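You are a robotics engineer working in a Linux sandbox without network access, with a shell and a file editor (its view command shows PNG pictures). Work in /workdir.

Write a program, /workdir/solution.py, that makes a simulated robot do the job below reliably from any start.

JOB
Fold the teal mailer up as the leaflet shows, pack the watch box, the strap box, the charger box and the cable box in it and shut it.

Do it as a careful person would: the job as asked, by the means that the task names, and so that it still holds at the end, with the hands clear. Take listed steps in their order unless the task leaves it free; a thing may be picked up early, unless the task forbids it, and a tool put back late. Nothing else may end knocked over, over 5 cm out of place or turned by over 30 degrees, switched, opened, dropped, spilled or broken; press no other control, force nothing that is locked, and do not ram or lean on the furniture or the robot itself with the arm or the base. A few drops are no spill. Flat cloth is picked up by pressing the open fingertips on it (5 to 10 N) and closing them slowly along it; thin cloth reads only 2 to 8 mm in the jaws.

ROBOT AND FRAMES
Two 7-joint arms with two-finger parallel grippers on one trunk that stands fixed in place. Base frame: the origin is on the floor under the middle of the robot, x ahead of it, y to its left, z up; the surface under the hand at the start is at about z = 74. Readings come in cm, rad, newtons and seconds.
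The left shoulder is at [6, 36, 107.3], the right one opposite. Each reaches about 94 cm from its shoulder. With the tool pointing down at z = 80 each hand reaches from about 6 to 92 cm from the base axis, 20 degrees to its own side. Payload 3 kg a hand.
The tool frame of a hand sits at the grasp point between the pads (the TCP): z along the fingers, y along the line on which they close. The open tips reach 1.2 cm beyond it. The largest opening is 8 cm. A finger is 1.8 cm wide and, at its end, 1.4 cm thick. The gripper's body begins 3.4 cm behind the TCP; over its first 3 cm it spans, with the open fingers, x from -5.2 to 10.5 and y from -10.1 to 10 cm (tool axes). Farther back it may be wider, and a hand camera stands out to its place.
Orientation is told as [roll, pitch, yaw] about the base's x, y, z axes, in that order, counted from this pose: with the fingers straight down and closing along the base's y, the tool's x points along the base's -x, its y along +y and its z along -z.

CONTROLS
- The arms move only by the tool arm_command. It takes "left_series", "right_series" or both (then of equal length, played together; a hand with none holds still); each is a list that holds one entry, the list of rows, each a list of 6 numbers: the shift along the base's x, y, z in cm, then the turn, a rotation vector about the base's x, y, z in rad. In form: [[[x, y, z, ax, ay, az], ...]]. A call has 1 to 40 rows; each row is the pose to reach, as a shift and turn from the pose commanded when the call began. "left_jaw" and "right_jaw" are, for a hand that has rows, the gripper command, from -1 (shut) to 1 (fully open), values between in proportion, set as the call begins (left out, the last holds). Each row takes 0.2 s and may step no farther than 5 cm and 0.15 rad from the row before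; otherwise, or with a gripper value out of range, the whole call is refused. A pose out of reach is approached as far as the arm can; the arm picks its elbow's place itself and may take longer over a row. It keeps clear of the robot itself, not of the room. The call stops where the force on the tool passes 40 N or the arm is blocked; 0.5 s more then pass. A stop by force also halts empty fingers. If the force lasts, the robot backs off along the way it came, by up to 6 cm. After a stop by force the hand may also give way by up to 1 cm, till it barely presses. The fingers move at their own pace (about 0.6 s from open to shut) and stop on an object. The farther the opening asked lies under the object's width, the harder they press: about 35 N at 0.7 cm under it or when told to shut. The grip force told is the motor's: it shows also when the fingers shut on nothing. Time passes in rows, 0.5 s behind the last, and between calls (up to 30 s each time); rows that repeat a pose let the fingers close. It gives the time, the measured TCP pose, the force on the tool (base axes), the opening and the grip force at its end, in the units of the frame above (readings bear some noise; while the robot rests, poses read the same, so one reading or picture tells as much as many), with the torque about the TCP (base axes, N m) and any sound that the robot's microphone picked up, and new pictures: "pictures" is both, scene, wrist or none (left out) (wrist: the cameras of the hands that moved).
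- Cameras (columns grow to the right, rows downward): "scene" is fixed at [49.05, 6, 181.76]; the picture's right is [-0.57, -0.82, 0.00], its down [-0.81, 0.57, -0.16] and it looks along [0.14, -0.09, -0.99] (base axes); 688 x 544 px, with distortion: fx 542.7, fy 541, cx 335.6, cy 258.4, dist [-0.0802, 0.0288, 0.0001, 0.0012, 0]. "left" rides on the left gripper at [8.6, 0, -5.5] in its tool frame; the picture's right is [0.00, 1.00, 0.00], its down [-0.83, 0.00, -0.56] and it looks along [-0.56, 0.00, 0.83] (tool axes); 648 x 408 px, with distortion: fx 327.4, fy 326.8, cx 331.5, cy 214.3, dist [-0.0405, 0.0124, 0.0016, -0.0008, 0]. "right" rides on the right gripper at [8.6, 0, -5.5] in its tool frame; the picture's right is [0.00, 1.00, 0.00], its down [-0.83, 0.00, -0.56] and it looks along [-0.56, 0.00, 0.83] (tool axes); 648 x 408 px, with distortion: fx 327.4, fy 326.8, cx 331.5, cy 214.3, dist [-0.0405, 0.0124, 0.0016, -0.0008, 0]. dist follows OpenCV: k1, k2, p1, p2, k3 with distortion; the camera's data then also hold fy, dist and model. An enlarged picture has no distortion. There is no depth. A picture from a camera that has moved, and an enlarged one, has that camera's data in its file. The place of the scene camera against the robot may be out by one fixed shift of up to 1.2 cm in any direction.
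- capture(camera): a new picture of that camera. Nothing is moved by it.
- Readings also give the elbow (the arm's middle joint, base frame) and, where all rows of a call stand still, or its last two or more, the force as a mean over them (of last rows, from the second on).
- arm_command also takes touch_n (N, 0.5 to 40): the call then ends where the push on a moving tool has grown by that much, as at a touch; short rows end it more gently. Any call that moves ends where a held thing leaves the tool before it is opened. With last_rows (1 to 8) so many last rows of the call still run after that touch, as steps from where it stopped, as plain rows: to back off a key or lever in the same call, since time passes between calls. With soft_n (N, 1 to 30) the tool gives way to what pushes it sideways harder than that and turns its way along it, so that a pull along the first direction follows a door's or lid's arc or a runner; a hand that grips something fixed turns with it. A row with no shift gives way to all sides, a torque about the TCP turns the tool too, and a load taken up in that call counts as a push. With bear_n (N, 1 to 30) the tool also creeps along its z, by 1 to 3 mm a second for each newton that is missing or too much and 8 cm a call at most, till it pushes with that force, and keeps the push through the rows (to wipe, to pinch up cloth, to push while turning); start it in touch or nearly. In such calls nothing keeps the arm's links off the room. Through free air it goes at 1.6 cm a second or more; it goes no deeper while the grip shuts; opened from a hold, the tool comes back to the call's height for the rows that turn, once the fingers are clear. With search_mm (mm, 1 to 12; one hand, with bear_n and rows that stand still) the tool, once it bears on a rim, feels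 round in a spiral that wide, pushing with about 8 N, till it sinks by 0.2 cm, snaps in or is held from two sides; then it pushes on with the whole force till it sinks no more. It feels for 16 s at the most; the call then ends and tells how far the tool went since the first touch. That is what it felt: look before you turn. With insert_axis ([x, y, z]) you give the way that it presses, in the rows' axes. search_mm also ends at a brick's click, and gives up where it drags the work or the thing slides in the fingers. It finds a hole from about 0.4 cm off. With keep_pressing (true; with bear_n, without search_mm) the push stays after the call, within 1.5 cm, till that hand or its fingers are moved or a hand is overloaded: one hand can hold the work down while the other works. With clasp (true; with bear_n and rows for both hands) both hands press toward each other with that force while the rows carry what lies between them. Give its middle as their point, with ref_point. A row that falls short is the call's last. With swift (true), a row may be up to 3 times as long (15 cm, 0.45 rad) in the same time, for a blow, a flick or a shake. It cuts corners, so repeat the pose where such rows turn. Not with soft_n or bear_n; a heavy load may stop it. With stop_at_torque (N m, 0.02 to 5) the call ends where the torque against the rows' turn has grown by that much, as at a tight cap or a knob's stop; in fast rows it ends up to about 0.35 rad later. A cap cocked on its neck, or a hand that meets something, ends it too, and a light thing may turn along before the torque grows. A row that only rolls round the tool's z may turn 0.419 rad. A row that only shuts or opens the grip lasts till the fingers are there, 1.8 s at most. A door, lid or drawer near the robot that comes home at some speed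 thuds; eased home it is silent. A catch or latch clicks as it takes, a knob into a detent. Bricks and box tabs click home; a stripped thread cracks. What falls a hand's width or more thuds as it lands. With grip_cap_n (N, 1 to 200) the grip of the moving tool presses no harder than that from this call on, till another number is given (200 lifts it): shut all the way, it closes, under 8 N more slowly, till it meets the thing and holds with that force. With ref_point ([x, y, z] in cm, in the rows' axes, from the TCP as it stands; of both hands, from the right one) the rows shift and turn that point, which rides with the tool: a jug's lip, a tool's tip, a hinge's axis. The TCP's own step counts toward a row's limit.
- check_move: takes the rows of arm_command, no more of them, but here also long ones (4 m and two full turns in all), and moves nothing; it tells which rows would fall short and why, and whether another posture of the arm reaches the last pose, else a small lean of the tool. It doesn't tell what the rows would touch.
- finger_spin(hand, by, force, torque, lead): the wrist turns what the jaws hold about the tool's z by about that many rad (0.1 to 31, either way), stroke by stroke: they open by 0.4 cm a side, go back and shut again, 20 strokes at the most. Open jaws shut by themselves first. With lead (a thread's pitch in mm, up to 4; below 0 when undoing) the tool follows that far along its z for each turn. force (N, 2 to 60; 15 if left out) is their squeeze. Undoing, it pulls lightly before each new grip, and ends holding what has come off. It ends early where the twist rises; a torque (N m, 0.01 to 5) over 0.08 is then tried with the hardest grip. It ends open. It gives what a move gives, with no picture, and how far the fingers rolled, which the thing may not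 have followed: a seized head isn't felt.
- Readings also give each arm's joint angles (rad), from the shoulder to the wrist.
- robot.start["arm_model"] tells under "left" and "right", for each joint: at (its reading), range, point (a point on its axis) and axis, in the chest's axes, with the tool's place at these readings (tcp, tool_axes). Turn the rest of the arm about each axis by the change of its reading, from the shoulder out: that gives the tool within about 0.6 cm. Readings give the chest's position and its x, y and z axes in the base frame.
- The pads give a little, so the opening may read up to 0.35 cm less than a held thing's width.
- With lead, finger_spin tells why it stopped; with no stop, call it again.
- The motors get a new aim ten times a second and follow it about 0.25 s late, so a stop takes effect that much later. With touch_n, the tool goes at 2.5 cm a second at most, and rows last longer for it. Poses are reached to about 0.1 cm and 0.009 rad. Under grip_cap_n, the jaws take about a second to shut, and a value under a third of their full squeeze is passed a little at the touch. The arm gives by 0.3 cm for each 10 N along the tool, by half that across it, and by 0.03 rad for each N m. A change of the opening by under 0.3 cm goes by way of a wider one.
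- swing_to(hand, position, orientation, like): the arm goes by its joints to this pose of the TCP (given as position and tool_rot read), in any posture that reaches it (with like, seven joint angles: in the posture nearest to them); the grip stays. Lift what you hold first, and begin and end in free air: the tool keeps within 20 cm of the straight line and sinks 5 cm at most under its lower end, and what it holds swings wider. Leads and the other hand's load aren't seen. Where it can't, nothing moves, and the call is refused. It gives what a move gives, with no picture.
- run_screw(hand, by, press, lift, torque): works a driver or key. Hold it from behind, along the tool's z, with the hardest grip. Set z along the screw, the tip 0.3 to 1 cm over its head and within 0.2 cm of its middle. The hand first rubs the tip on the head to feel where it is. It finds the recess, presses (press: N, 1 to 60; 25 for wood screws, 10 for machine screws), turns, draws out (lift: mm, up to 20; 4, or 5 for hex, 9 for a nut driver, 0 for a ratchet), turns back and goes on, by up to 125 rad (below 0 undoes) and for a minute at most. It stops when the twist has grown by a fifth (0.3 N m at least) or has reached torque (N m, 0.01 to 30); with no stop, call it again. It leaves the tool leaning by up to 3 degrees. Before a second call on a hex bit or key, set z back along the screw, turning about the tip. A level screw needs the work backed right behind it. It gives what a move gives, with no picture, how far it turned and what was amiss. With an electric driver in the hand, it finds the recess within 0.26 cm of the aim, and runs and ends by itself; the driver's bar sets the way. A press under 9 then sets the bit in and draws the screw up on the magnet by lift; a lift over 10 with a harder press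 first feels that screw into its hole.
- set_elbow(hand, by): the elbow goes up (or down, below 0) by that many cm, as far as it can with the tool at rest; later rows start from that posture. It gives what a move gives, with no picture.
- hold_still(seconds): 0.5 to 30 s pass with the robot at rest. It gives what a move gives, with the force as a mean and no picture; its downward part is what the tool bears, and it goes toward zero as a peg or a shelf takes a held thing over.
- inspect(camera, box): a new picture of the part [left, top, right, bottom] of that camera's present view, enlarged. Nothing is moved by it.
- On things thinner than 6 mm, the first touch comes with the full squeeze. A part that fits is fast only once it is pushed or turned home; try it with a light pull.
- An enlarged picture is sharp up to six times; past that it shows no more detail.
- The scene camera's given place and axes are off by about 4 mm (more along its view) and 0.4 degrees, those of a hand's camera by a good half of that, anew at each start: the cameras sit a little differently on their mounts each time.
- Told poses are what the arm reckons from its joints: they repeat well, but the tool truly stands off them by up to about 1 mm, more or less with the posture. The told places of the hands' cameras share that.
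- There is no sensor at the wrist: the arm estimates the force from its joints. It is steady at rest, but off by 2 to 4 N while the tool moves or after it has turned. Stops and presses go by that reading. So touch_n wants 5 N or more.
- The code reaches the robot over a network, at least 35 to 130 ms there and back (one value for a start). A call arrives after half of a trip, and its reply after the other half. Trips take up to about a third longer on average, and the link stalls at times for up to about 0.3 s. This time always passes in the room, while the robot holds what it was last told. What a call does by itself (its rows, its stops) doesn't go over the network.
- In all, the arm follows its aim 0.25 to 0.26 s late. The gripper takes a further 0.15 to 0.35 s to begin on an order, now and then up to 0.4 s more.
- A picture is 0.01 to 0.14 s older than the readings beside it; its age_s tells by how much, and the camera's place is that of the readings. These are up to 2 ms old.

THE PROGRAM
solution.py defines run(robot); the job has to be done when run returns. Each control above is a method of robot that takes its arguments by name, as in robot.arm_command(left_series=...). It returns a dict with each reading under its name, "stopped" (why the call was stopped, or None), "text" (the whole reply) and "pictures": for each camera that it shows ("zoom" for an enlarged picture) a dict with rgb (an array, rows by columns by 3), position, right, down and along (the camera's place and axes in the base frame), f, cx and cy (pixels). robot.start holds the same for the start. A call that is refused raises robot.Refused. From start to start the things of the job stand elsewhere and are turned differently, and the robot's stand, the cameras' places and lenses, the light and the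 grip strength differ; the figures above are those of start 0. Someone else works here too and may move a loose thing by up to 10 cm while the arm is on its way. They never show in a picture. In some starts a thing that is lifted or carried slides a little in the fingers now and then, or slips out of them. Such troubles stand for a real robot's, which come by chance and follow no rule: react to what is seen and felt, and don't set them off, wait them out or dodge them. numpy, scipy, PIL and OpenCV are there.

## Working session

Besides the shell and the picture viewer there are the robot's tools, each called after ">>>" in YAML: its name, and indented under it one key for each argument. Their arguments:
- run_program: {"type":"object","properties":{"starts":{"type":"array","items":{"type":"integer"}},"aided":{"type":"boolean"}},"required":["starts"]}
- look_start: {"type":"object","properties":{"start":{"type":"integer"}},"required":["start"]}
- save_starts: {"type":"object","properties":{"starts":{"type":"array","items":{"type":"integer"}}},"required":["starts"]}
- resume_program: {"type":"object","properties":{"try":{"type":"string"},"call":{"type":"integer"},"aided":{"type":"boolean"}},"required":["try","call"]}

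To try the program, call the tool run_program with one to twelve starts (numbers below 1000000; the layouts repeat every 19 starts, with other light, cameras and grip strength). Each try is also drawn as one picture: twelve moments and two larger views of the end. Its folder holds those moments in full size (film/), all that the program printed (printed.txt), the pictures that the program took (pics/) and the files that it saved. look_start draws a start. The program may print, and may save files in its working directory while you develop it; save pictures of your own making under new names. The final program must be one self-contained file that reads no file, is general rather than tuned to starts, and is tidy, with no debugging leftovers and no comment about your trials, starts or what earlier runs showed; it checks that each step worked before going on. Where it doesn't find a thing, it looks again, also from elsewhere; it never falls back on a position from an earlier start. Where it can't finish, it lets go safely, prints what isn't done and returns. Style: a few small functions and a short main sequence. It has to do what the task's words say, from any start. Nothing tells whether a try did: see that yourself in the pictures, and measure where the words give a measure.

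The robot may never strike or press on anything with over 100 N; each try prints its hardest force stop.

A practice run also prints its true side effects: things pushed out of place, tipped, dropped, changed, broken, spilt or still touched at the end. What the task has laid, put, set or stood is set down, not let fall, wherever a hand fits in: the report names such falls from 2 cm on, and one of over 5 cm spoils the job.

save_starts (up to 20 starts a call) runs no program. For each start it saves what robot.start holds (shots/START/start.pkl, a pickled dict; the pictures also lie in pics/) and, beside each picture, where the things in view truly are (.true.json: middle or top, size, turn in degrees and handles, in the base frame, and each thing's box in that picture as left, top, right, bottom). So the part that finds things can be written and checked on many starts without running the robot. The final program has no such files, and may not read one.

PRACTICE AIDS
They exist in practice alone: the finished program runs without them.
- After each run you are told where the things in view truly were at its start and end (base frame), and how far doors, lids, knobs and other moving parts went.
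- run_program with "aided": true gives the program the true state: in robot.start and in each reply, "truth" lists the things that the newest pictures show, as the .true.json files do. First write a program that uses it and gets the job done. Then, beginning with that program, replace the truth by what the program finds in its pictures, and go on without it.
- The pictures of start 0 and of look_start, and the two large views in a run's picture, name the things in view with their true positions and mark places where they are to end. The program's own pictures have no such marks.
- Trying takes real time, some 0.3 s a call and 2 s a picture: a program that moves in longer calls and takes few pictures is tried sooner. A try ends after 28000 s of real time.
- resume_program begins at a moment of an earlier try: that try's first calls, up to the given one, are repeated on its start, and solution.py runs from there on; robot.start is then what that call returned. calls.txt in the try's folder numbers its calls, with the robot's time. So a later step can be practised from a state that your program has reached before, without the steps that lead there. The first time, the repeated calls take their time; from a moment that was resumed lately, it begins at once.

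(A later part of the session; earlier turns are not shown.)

View /workdir/view/scenes0.png

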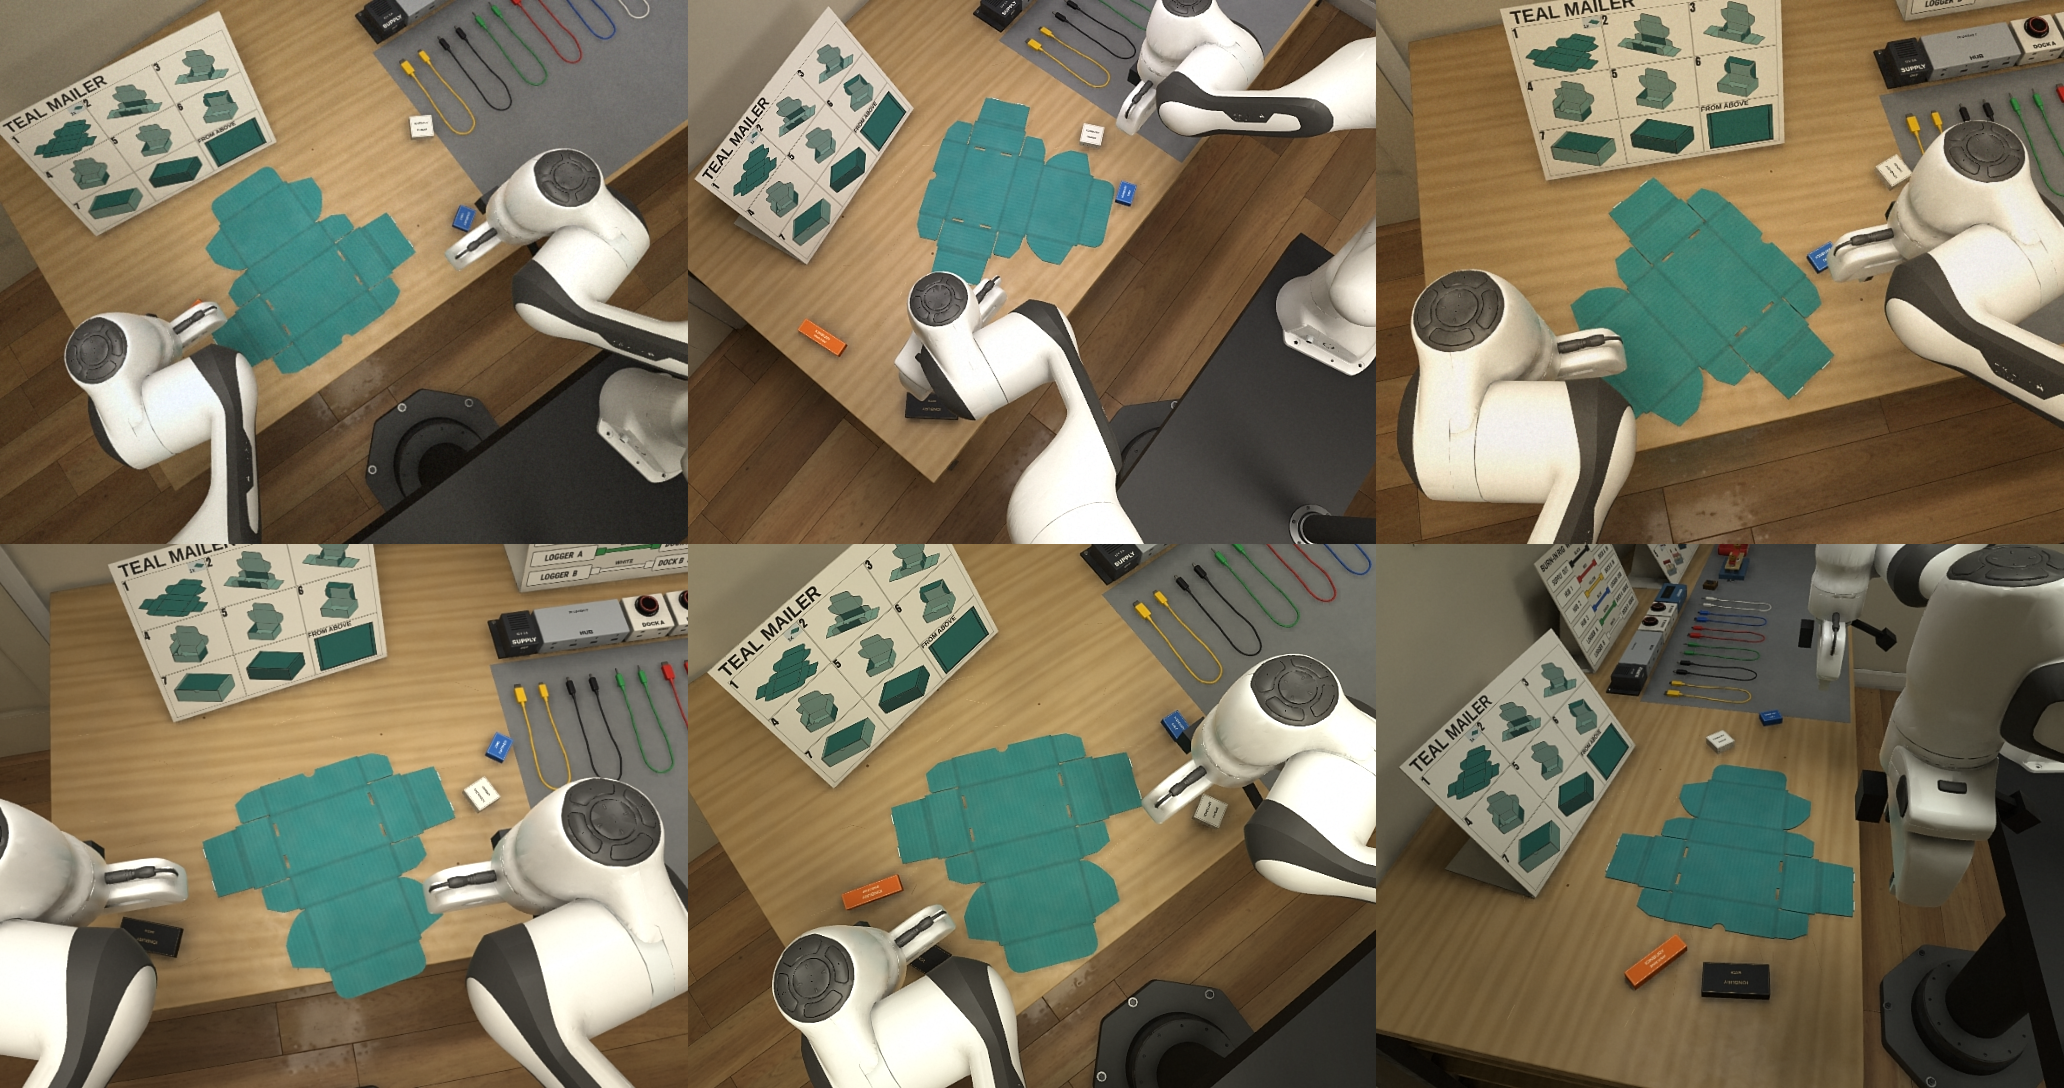

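View /workdir/view/scenes1.png

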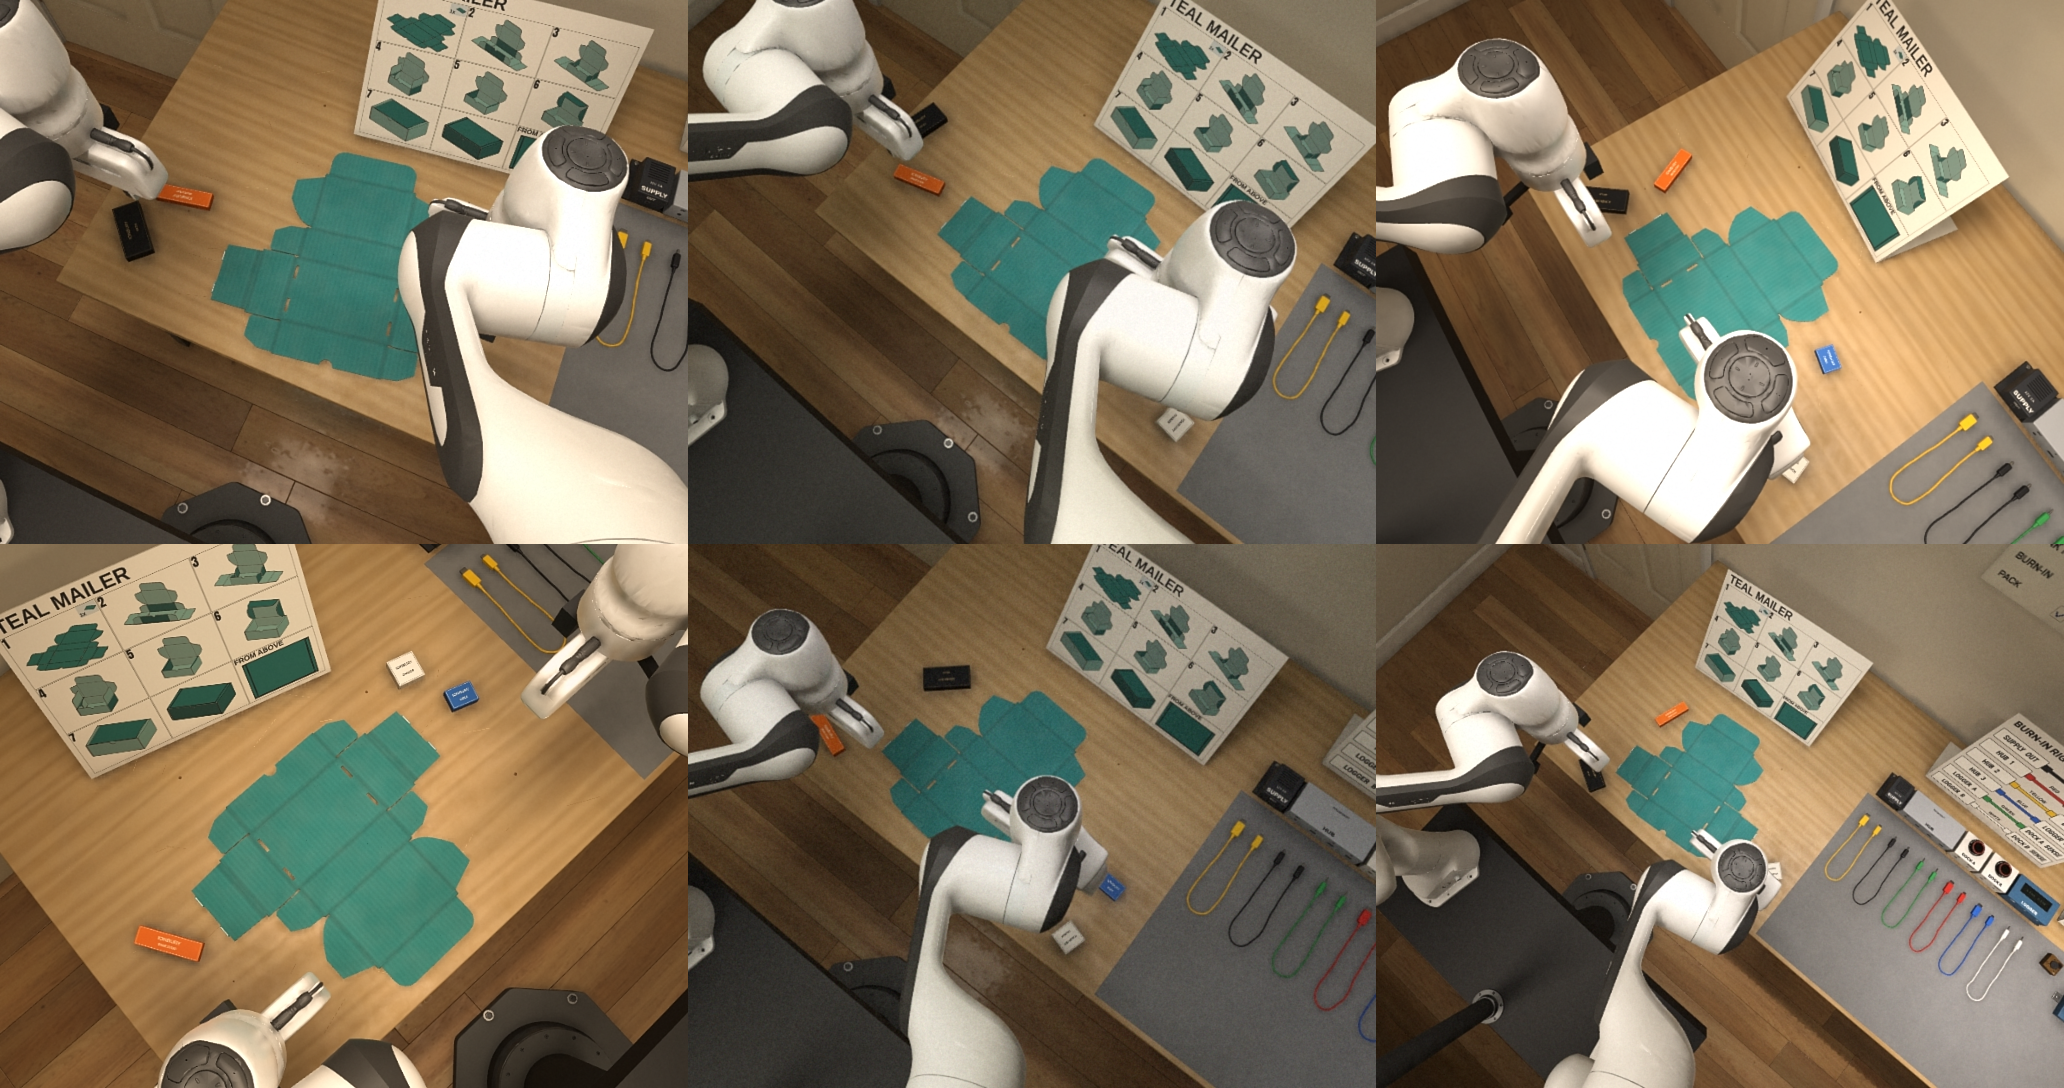

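View /workdir/view/scenes2.png

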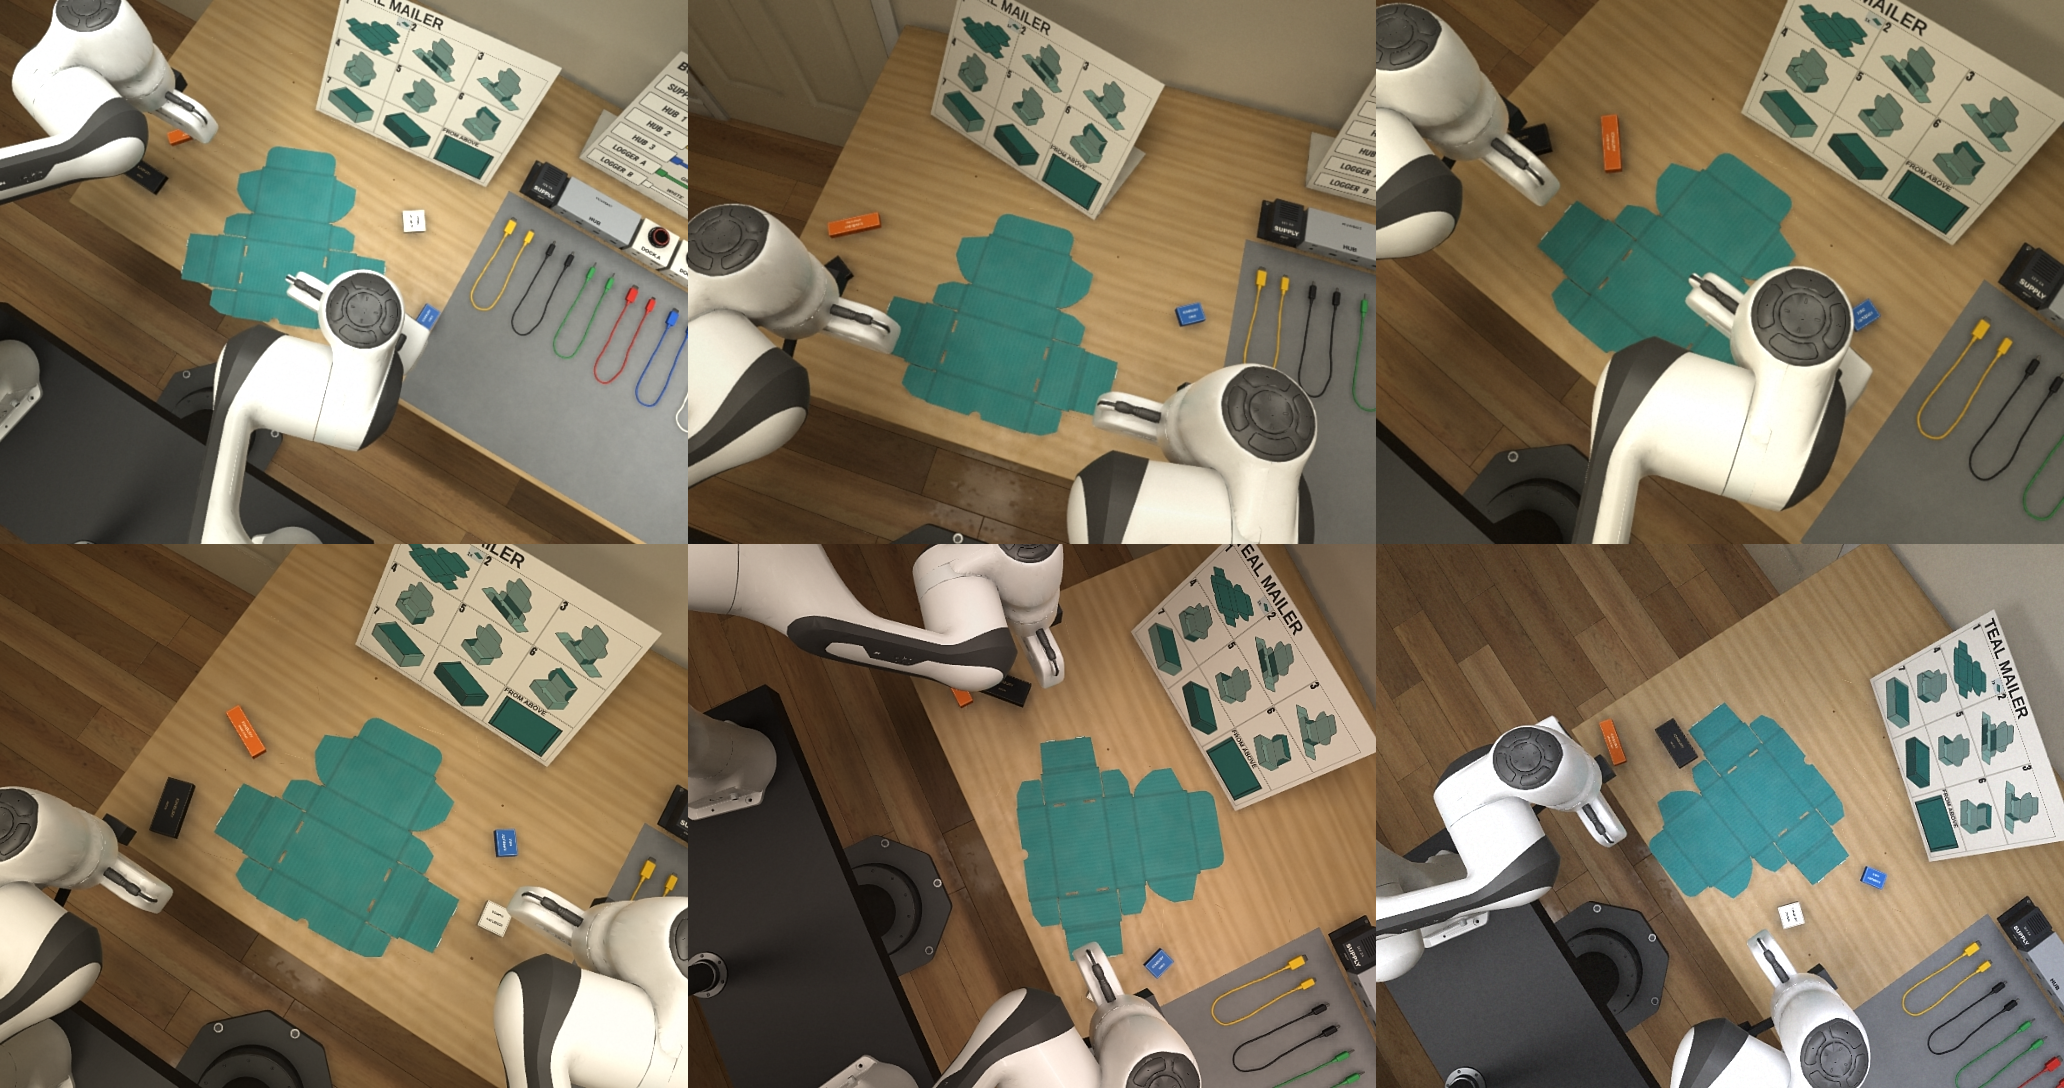

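```bash
cd /workdir; cat > solution.py <<'EOF'
import numpy as np, json, pickle
def run(robot):
    s = robot.start
    print(json.dumps(s.get('truth')))
    r = robot.arm_command(left_series=[[[-1.5*i, 3*i, 0, 0,0,0] for i in range(1,11)]], right_series=[[[-0.5*i, -3*i, 0, 0,0,0] for i in range(1,11)]], pictures='both')
    print(r['text'])
    print(json.dumps(r.get('truth')))
    robot.inspect(camera='scene', box=[0,0,290,240])
    robot.inspect(camera='scene', box=[20,80,130,180])
    robot.inspect(camera='scene', box=[80,50,190,150])
    robot.inspect(camera='scene', box=[140,20,250,120])
    robot.inspect(camera='scene', box=[190,150,430,390])
EOF
```

```text
(no output)
```

>>> run_program:
  starts: [0]
  aided: true

```text
start 0: the program ran to its end; ended at 3 s after 6 calls; force stops 0; side effects: none; picture: runs/002_start0/film.png
truly, at the start (base frame, cm): teal mailer middle [60.5, 3.0, 74.1], turned -90.0 degrees; watch box middle [68.0, 39.3, 74.9], turned 104.0 degrees; teal mailer inside top [60.9, 3.0, 74.3], turned -90.0 degrees; strap box middle [69.9, 27.1, 74.8], turned 104.0 degrees; charger box middle [76.2, -34.9, 74.9], turned -120.0 degrees; cable box middle [55.4, -30.4, 74.8], turned 123.0 degrees; teal mailer left inner wall middle [60.5, 21.7, 74.1], turned to 0.0 degrees (shut 90.0, open 0.0); teal mailer left wall top middle [60.5, 18.5, 74.1], turned to 0.0 degrees (shut 90.0, open 0.0); teal mailer left outer wall middle [60.5, 15.3, 74.1], turned to -0.0 degrees (shut 90.0, open 0.0); teal mailer left back ear middle [68.9, 14.5, 74.1], turned to 0.0 degrees (shut 90.0, open 0.0); teal mailer right inner wall middle [60.5, -15.7, 74.1], turned to 0.0 degrees (shut 90.0, open 0.0); teal mailer left front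 ear middle [52.1, 14.5, 74.1], turned to -0.0 degrees (shut 90.0, open 0.0); teal mailer right wall top middle [60.5, -12.5, 74.1], turned to 0.0 degrees (shut 90.0, open 0.0); teal mailer right front ear middle [52.1, -8.5, 74.1], turned to -0.0 degrees (shut 90.0, open 0.0); teal mailer left lid wing middle [77.5, 13.3, 74.1], turned to 0.0 degrees (shut 90.0, open 0.0); teal mailer right outer wall middle [60.5, -9.3, 74.1], turned to -0.0 degrees (shut 90.0, open 0.0)
truly, at the end (base frame, cm): teal mailer middle [60.5, 3.0, 74.1], turned -90.0 degrees; watch box middle [68.0, 39.3, 74.9], turned 104.0 degrees; teal mailer inside top [60.9, 3.0, 74.3], turned -90.0 degrees; strap box middle [69.9, 27.1, 74.8], turned 104.0 degrees; charger box middle [76.2, -34.9, 74.9], turned -120.0 degrees; cable box middle [55.4, -30.4, 74.8], turned 123.0 degrees; black lead middle [77.7, -53.2, 74.2]; yellow lead middle [77.7, -43.2, 74.2]; teal mailer left inner wall middle [60.5, 21.7, 74.1], turned to 0.0 degrees (shut 90.0, open 0.0)
truly, parts that move: teal mailer left inner wall turns from 90 (shut) to 0 (open) degrees: 0 at the start, 0 to 0 on the way, 0 at the end; teal mailer left wall top turns from 90 (shut) to 0 (open) degrees: 0 at the start, 0 to 0 on the way, 0 at the end; teal mailer left outer wall turns from 90 (shut) to 0 (open) degrees: -0 at the start, -0 to -0 on the way, -0 at the end; teal mailer left back ear turns from 90 (shut) to 0 (open) degrees: 0 at the start, 0 to 0 on the way, 0 at the end; teal mailer right inner wall turns from 90 (shut) to 0 (open) degrees: 0 at the start, 0 to 0 on the way, 0 at the end; teal mailer left front ear turns from 90 (shut) to 0 (open) degrees: -0 at the start, -0 to -0 on the way, -0 at the end; teal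 mailer right wall top turns from 90 (shut) to 0 (open) degrees: 0 at the start, 0 to 0 on the way, 0 at the end; teal mailer right front ear turns from 90 (shut) to 0 (open) degrees: -0 at the start, -0 to -0 on the way, -0 at the end
ing", "centre": [77.5, 13.3, 74.1], "handles": [[78.7, 15.3, 74.1]], "moves": "turns", "axis": [1.0, 0.0, 0.0], "pivot": [77.3, 11.2, 74.1], "now": 0.0, "shut_open": [90.0, 0.0]}, {"name": "teal mailer right outer wall", "centre": [60.5, -9.3, 74.1], "moves": "turns", "axis": [-1.0, 0.0, 0.0], "pivot": [60.5, -6.3, 74.1], "now": -0.0, "shut_open": [90.0, 0.0]}]
time: 2.6
left_position: [47.97, 56.51, 97.36]
left_tool_rot: [-0.002, 0.0, 0.0]
left_force: [-0.8, 1.7, 1.2]
left_wrist_torque: [0.0, -0.16, -0.07]
left_width: 7.99
left_gripper_force: 0.1
left_joint angles: [-0.208, -0.103, -0.248, 2.461, -0.033, 0.78, -0.431]
left_elbow: [10.2, 38.99, 139.6]
right_position: [44.49, -55.56, 97.93]
right_tool_rot: [0.004, 0.0, 0.0]
right_force: [0.1, 1.1, 1.5]
right_wrist_torque: [0.04, -0.02, -0.03]
right_width: 7.99
right_gripper_force: 0.0
right_joint angles: [-0.161, -0.223, -0.314, 2.567, -0.093, 0.791, -0.401]
right_elbow: [6.2, -38.62, 139.9]
left joints allow a turn about the tool's z of: [3.142, -2.443]
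right joints allow a turn about the tool's z of: [2.618, -3.84]
chest position: [-0.01, 0.02, 107.31]
chest axes: [[1.0, 0.0001, 0.0], [-0.0001, 1.0, 0.0], [0.0, 0.0, 1.0]]
[{"name": "teal mailer", "centre": [60.5, 3.0, 74.1], "size": [18.6, 11.3, 0.3], "yaw": -90.0, "tilt": 0, "foot_top_z": [74.0, 74.3]}, {"name": "watch box", "centre": [68.0, 39.3, 74.9], "size": [10.0, 4.8, 1.8], "yaw": 104.0, "tilt": 0, "foot_top_z": [74.0, 75.8]}, {"name": "teal mailer inside", "top": [60.9, 3.0, 74.3], "size": [14.2, 8.6], "yaw": -90.0}, {"name": "strap box", "centre": [69.9, 27.1, 74.8], "size": [10.0, 2.8, 1.6], "yaw": 104.0, "tilt": 0, "foot_top_z": [74.0, 75.6]}, {"name": "charger box", "centre": [76.2, -34.9, 74.9], "size": [4.6, 4.6, 1.8], "yaw": -120.0, "tilt": 0, "foot_top_z": [74.0, 75.8]}, {"name": "cable box", "centre": [55.4, -30.4, 74.8], "size": [4.6, 3.4, 1.6], "yaw": 123.0, "tilt": 0, "foot_top_z": [74.0, 75.6]}, {"name": "black lead", "centre": [77.7, -53.2, 74.2], "corners": [[70.2, -51.4, 74.2], [70.0, -54.6, 74.2], [86.9, -55.5, 74.5], [86.9, -50.9, 74.5]], "top_z": 74.5}, {"name": "yellow lead", "centre": [77.7, -43.2, 74.2], "corners": [[70.5, -41.4, 74.2], [70.5, -44.9, 74.2], [87.1, -45.5, 74.4], [86.7, -40.9, 74.5]], "top_z": 74.5}, {"name": "teal mailer left inner wall", "centre": [60.5, 21.7, 74.1], "handles": [[60.5, 23.7, 74.1]], "moves": "turns", "axis": [1.0, 0.0, 0.0], "pivot": [60.5, 18.8, 74.1], "now": 0.0, "shut_open": [90.0, 0.0]}]
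```

```bash
cd /workdir; ls -R runs/002_start0; cat runs/002_start0/calls.txt; cat runs/002_start0/pics/*zoom*.json | head -3; python3 -c "
import cv2,glob
for f in sorted(glob.glob('runs/002_start0/pics/*.png')): print(f,cv2.imread(f).shape)"
```

```text
runs/002_start0:
calls.txt
film
film.png
pics
printed.txt
solution.py

runs/002_start0/film:
00_0s.png
01_0s.png
02_0s.png
03_3s.png
04_3s.png
05_3s.png
06_3s.png
07_3s.png
08_3s.png
09_3s.png
10_3s.png
11_3s.png

runs/002_start0/pics:
000_left.json
000_left.png
000_right.json
000_right.png
000_scene.json
000_scene.png
001_left.json
001_left.png
001_right.json
001_right.png
001_scene.json
001_scene.png
002_zoom.json
002_zoom.png
003_zoom.json
003_zoom.png
004_zoom.json
004_zoom.png
005_zoom.json
005_zoom.png
006_zoom.json
006_zoom.png
1 2.6 s arm_command
2 2.7 s inspect
3 2.8 s inspect
4 2.9 s inspect
5 3.0 s inspect
6 3.0 s inspect
{"position": [49.05, 6.0, 181.76], "right": [-0.5736, -0.8191, 0.0], "down": [-0.8079, 0.5658, -0.1648], "along": [0.135, -0.0945, -0.9863], "f": 1165.4, "cx": 769.6, "cy": 581.1, "age_s": 0.103}{"position": [49.05, 6.0, 181.76], "right": [-0.5736, -0.8191, 0.0], "down": [-0.8079, 0.5658, -0.1648], "along": [0.135, -0.0945, -0.9863], "f": 2787.0, "cx": 1718.6, "cy": 950.8, "age_s": 0.116}{"position": [49.05, 6.0, 181.76], "right": [-0.5736, -0.8191, 0.0], "down": [-0.8079, 0.5658, -0.1648], "along": [0.135, -0.0945, -0.9863], "f": 2789.4, "cx": 1398.5, "cy": 1105.7, "age_s": 0.129}{"position": [49.05, 6.0, 181.76], "right": [-0.5736, -0.8191, 0.0], "down": [-0.8079, 0.5658, -0.1648], "along": [0.135, -0.0945, -0.9863], "f": 2787.0, "cx": 1081.2, "cy": 1259.7, "age_s": 0.119}{"position": [49.05, 6.0, 181.76], "right": [-0.5736, -0.8191, 0.0], "down": [-0.8079, 0.5658, -0.1648], "along": [0.135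, -0.0945, -0.9863], "f": 1208.0, "cx": 402.1, "cy": 244.3, "age_s": 0.099}runs/002_start0/pics/000_left.png (408, 648, 3)
runs/002_start0/pics/000_right.png (408, 648, 3)
runs/002_start0/pics/000_scene.png (544, 688, 3)
runs/002_start0/pics/001_left.png (408, 648, 3)
runs/002_start0/pics/001_right.png (408, 648, 3)
runs/002_start0/pics/001_scene.png (544, 688, 3)
runs/002_start0/pics/002_zoom.png (541, 688, 3)
runs/002_start0/pics/003_zoom.png (541, 688, 3)
runs/002_start0/pics/004_zoom.png (541, 688, 3)
runs/002_start0/pics/005_zoom.png (541, 688, 3)
runs/002_start0/pics/006_zoom.png (541, 688, 3)
```

View /workdir/runs/002_start0/film.png

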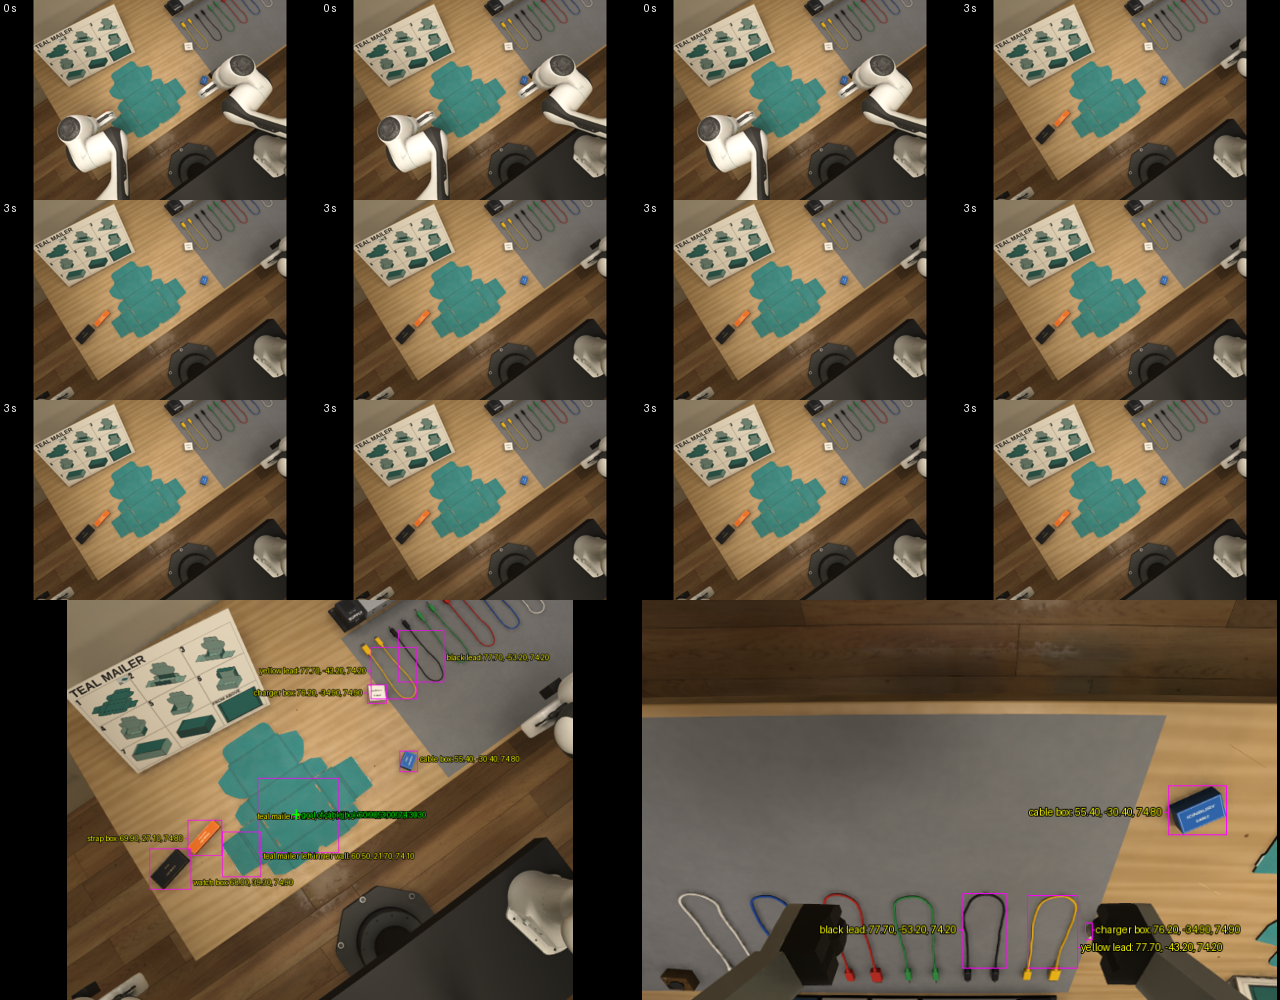

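View /workdir/runs/002_start0/pics/002_zoom.png

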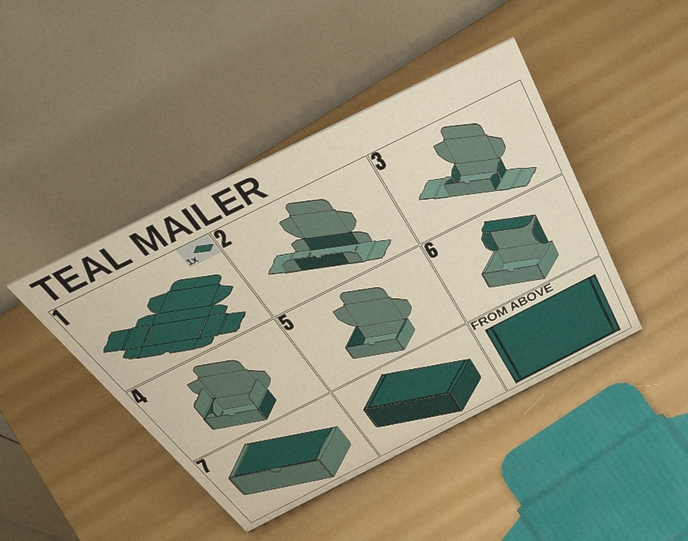

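View /workdir/runs/002_start0/pics/004_zoom.png

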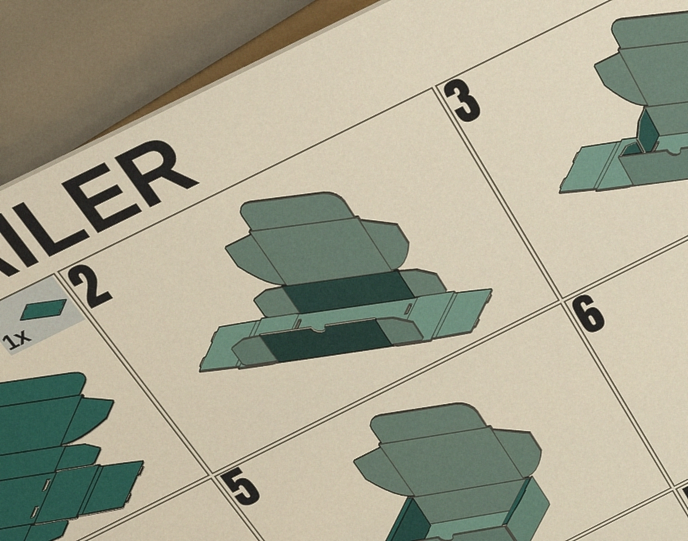

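View /workdir/runs/002_start0/pics/005_zoom.png

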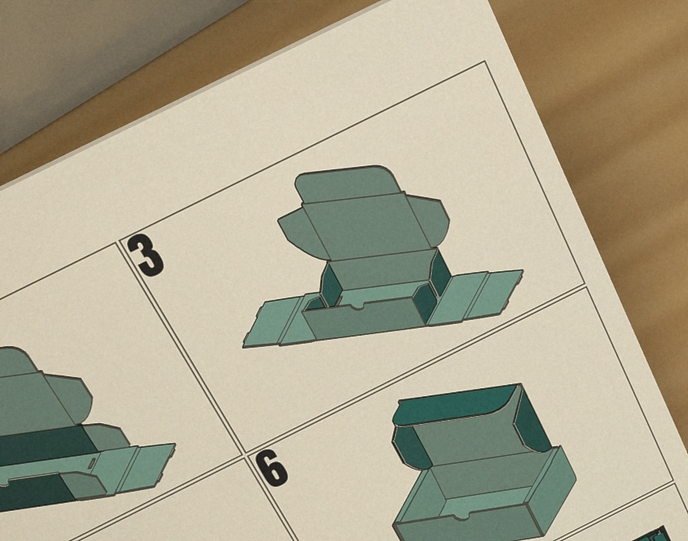

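View /workdir/runs/002_start0/pics/006_zoom.png

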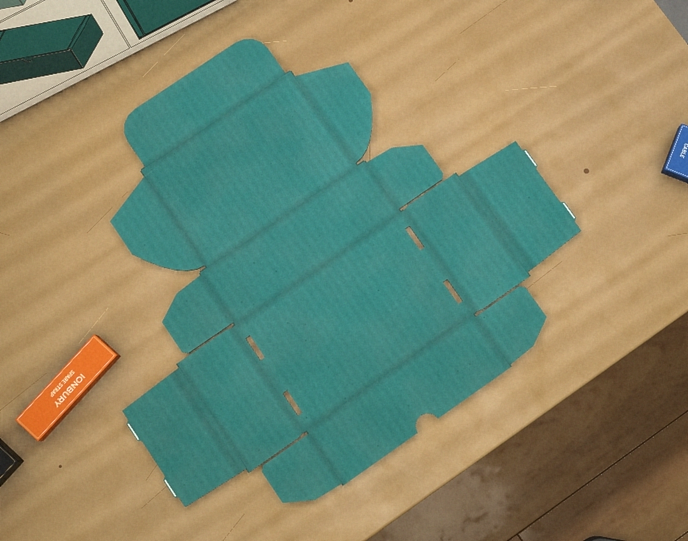

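```bash
cd /workdir; cat > solution.py <<'EOF'
import numpy as np, json, pickle
def run(robot):
    r = robot.arm_command(left_series=[[[-1.5*i, 3*i, 0, 0,0,0] for i in range(1,11)]], right_series=[[[-0.5*i, -3*i, 0, 0,0,0] for i in range(1,11)]], pictures='scene')
    print([t['name'] for t in r['truth']])
    for x in (195, 265, 335):
        for y in (155, 225, 295):
            r = robot.inspect(camera='scene', box=[x,y,x+114,y+90])
            print([t['name'] for t in r['truth']])
    # hand seen from the other hand
    r = robot.swing_to(hand='right', position=[60,-5,90], orientation=[0,0,0])
    r = robot.swing_to(hand='left', position=[60,22,90], orientation=[-1.3,0,1.57])
    print(r['text'])
    for c in ('left','right','scene'):
        r = robot.capture(camera=c)
        print([t['name'] for t in r['truth']])
EOF
```

```text
(no output)
```

>>> run_program:
  starts: [0]
  aided: true

```text
start 0: the program ran to its end; ended at 11 s after 15 calls; force stops 0; side effects: none; picture: runs/003_start0/film.png
truly, at the start (base frame, cm): teal mailer middle [60.5, 3.0, 74.1], turned -90.0 degrees; watch box middle [68.0, 39.3, 74.9], turned 104.0 degrees; teal mailer inside top [60.9, 3.0, 74.3], turned -90.0 degrees; strap box middle [69.9, 27.1, 74.8], turned 104.0 degrees; charger box middle [76.2, -34.9, 74.9], turned -120.0 degrees; cable box middle [55.4, -30.4, 74.8], turned 123.0 degrees; teal mailer left inner wall middle [60.5, 21.7, 74.1], turned to 0.0 degrees (shut 90.0, open 0.0); teal mailer left wall top middle [60.5, 18.5, 74.1], turned to 0.0 degrees (shut 90.0, open 0.0); teal mailer left outer wall middle [60.5, 15.3, 74.1], turned to -0.0 degrees (shut 90.0, open 0.0); teal mailer left back ear middle [68.9, 14.5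, 74.1], turned to 0.0 degrees (shut 90.0, open 0.0); teal mailer right inner wall middle [60.5, -15.7, 74.1], turned to 0.0 degrees (shut 90.0, open 0.0); teal mailer left front ear middle [52.1, 14.5, 74.1], turned to -0.0 degrees (shut 90.0, open 0.0); teal mailer right wall top middle [60.5, -12.5, 74.1], turned to 0.0 degrees (shut 90.0, open 0.0); teal mailer right front ear middle [52.1, -8.5, 74.1], turned to -0.0 degrees (shut 90.0, open 0.0); teal mailer left lid wing middle [77.5, 13.3, 74.1], turned to 0.0 degrees (shut 90.0, open 0.0); teal mailer right outer wall middle [60.5, -9.3, 74.1], turned to -0.0 degrees (shut 90.0, open 0.0)
truly, at the end (base frame, cm): teal mailer middle [60.5, 3.0, 74.1], turned -90.0 degrees; watch box middle [68.0, 39.3, 74.9], turned 104.0 degrees; teal mailer inside top [60.9, 3.0, 74.3], turned -90.0 degrees; strap box middle [69.9, 27.1, 74.8], turned 104.0 degrees; charger box middle [76.2, -34.9, 74.9], turned -120.0 degrees; cable box middle [55.4, -30.4, 74.8], turned 123.0 degrees; teal mailer left inner wall middle [60.5, 21.7, 74.1], turned to 0.0 degrees (shut 90.0, open 0.0); teal mailer left wall top middle [60.5, 18.5, 74.1], turned to 0.0 degrees (shut 90.0, open 0.0); teal mailer right outer wall middle [60.5, -9.3, 74.1], turned to -0.0 degrees (shut 90.0, open 0.0); teal mailer left outer wall middle [60.5, 15.3, 74.1], turned to -0.0 degrees (shut 90.0, open 0.0); teal mailer right wall top middle [60.5, -12.5, 74.1], turned to 0.0 degrees (shut 90.0, open 0.0); teal mailer right front ear middle [52.1, -8.5, 74.1], turned to -0.0 degrees (shut 90.0, open 0.0); teal mailer right back ear middle [68.9, -8.5, 74.1], turned to 0.0 degrees (shut 90.0, open 0.0); teal mailer right inner wall middle [60.5,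 -15.7, 74.1], turned to 0.0 degrees (shut 90.0, open 0.0); teal mailer left front ear middle [52.1, 14.5, 74.1], turned to -0.0 degrees (shut 90.0, open 0.0); teal mailer front wall middle [52.0, 3.0, 74.1], turned to 0.0 degrees (shut 90.0, open 0.0)
truly, parts that move: teal mailer left inner wall turns from 90 (shut) to 0 (open) degrees: 0 at the start, 0 to 0 on the way, 0 at the end; teal mailer left wall top turns from 90 (shut) to 0 (open) degrees: 0 at the start, 0 to 0 on the way, 0 at the end; teal mailer left outer wall turns from 90 (shut) to 0 (open) degrees: -0 at the start, -0 to -0 on the way, -0 at the end; teal mailer left back ear turns from 90 (shut) to 0 (open) degrees: 0 at the start, 0 to 0 on the way, 0 at the end; teal mailer right inner wall turns from 90 (shut) to 0 (open) degrees: 0 at the start, 0 to 0 on the way, 0 at the end; teal mailer left front ear turns from 90 (shut) to 0 (open) degrees: -0 at the start, -0 to -0 on the way, -0 at the end; teal mailer right wall top turns from 90 (shut) to 0 (open) degrees: 0 at the start, 0 to 0 on the way, 0 at the end; teal mailer right front ear turns from 90 (shut) to 0 (open) degrees: -0 at the start, -0 to -0 on the way, -0 at the end
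']
['teal mailer', 'watch box', 'teal mailer inside', 'strap box', 'charger box', 'cable box', 'black lead', 'yellow lead', 'teal mailer left inner wall']
['teal mailer', 'watch box', 'teal mailer inside', 'strap box', 'charger box', 'cable box', 'black lead', 'yellow lead', 'teal mailer left inner wall']
['teal mailer', 'watch box', 'teal mailer inside', 'strap box', 'charger box', 'cable box', 'black lead', 'yellow lead', 'teal mailer left inner wall']
['teal mailer', 'watch box', 'teal mailer inside', 'strap box', 'charger box', 'cable box', 'black lead', 'yellow lead', 'teal mailer left inner wall']
time: 10.6
left_position: [59.97, 22.02, 90.0]
left_tool_rot: [-1.304, -0.002, 1.573]
left_force: [-2.4, 2.1, -1.7]
left_wrist_torque: [-0.07, -0.48, -0.53]
left_width: 7.99
left_gripper_force: 0.1
left_joint angles: [0.635, 0.262, -0.291, 2.484, -2.726, 0.899, -1.669]
left_elbow: [20.11, 28.49, 135.79]
right_position: [60.06, -5.16, 90.07]
right_tool_rot: [-0.004, -0.002, -0.003]
right_force: [-1.3, 0.4, 0.6]
right_wrist_torque: [-0.03, -0.26, -0.02]
right_width: 7.99
right_gripper_force: 0.1
right_joint angles: [0.637, 0.436, -0.126, 1.936, 0.07, 0.775, 0.476]
right_elbow: [23.31, -24.49, 132.5]
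chest position: [-0.01, 0.02, 107.31]
chest axes: [[1.0, 0.0, 0.0], [0.0, 1.0, 0.0], [0.0, 0.0, 1.0]]
['teal mailer', 'watch box', 'teal mailer inside', 'strap box', 'charger box', 'cable box', 'teal mailer left inner wall', 'teal mailer left wall top', 'teal mailer right outer wall', 'teal mailer left outer wall', 'teal mailer right wall top', 'teal mailer right front ear', 'teal mailer right back ear', 'teal mailer right inner wall', 'teal mailer left front ear', 'teal mailer front wall']
['teal mailer', 'watch box', 'teal mailer inside', 'strap box', 'charger box', 'cable box', 'teal mailer left inner wall', 'teal mailer left wall top', 'teal mailer right outer wall', 'teal mailer left outer wall', 'teal mailer right wall top', 'teal mailer right front ear', 'teal mailer right back ear', 'teal mailer right inner wall', 'teal mailer left front ear', 'teal mailer front wall']
['teal mailer', 'watch box', 'teal mailer inside', 'strap box', 'charger box', 'cable box', 'teal mailer left inner wall', 'teal mailer left wall top', 'teal mailer right outer wall', 'teal mailer left outer wall', 'teal mailer right wall top', 'teal mailer right front ear', 'teal mailer right back ear', 'teal mailer right inner wall', 'teal mailer left front ear', 'teal mailer front wall']
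```

```bash
cd /workdir; ls runs/003_start0/pics; cat > tools.py <<'EOF'
import cv2, json, numpy as np, glob
def load(path):
    p=json.load(open(path.replace('.png','.json')))
    p={k:(np.array(v) if isinstance(v,list) else v) for k,v in p.items()}
    p['rgb']=cv2.imread(path)[:,:,::-1].copy()
    return p
def project(p,P):
    d=np.asarray(P,float)-p['position']
    z=d@p['along']; x=d@p['right']/z; y=d@p['down']/z
    if 'dist' in p:
        k1,k2,p1,p2,k3=p['dist']; r2=x*x+y*y; g=1+k1*r2+k2*r2*r2+k3*r2**3
        x,y=x*g+2*p1*x*y+p2*(r2+2*x*x), y*g+p1*(r2+2*y*y)+2*p2*x*y
    return np.stack([p['cx']+p['f']*x,p['cy']+p.get('fy',p['f'])*y],-1)
def ortho(p,x0,x1,y0,y1,z,s):
    xs=x1-(np.arange(int((x1-x0)*s)))/s; ys=y1-(np.arange(int((y1-y0)*s)))/s
    X,Y=np.meshgrid(xs,ys,indexing='ij')
    uv=project(p,np.stack([X,Y,np.full_like(X,z)],-1)).astype(np.float32)
    h,w=p['rgb'].shape[:2]
    m=np.minimum(np.minimum(uv[...,0],w-1-uv[...,0]),np.minimum(uv[...,1],h-1-uv[...,1]))
    return cv2.remap(p['rgb'],uv[...,0],uv[...,1],cv2.INTER_LINEAR),m
EOF
python3 -c "
from tools import *
acc=None
for f in sorted(glob.glob('runs/003_start0/pics/*zoom.png')):
    im,m=ortho(load(f),46,92,-21,27,74.25,30)
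    if acc is None: acc,best=im,m
    else:
        k=m>best; acc[k]=im[k]; best=np.maximum(best,m)
cv2.imwrite('view/ortho.png',acc[:,:,::-1])
a=[cv2.imread(f) for f in sorted(glob.glob('runs/003_start0/pics/01[3-5]*.png'))]
cv2.imwrite('view/a.png',np.hstack([a[0],a[1],cv2.resize(a[2],(516,408))]))
"
```

```text
000_left.json
000_left.png
000_right.json
000_right.png
000_scene.json
000_scene.png
001_scene.json
001_scene.png
002_zoom.json
002_zoom.png
003_zoom.json
003_zoom.png
004_zoom.json
004_zoom.png
005_zoom.json
005_zoom.png
006_zoom.json
006_zoom.png
007_zoom.json
007_zoom.png
008_zoom.json
008_zoom.png
009_zoom.json
009_zoom.png
010_zoom.json
010_zoom.png
014_left.json
014_left.png
015_right.json
015_right.png
016_scene.json
016_scene.pngTraceback (most recent call last):
  File "<string>", line 11, in <module>
    cv2.imwrite('view/a.png',np.hstack([a[0],a[1],cv2.resize(a[2],(516,408))]))
                                                             ~^^^
IndexError: list index out of range
```

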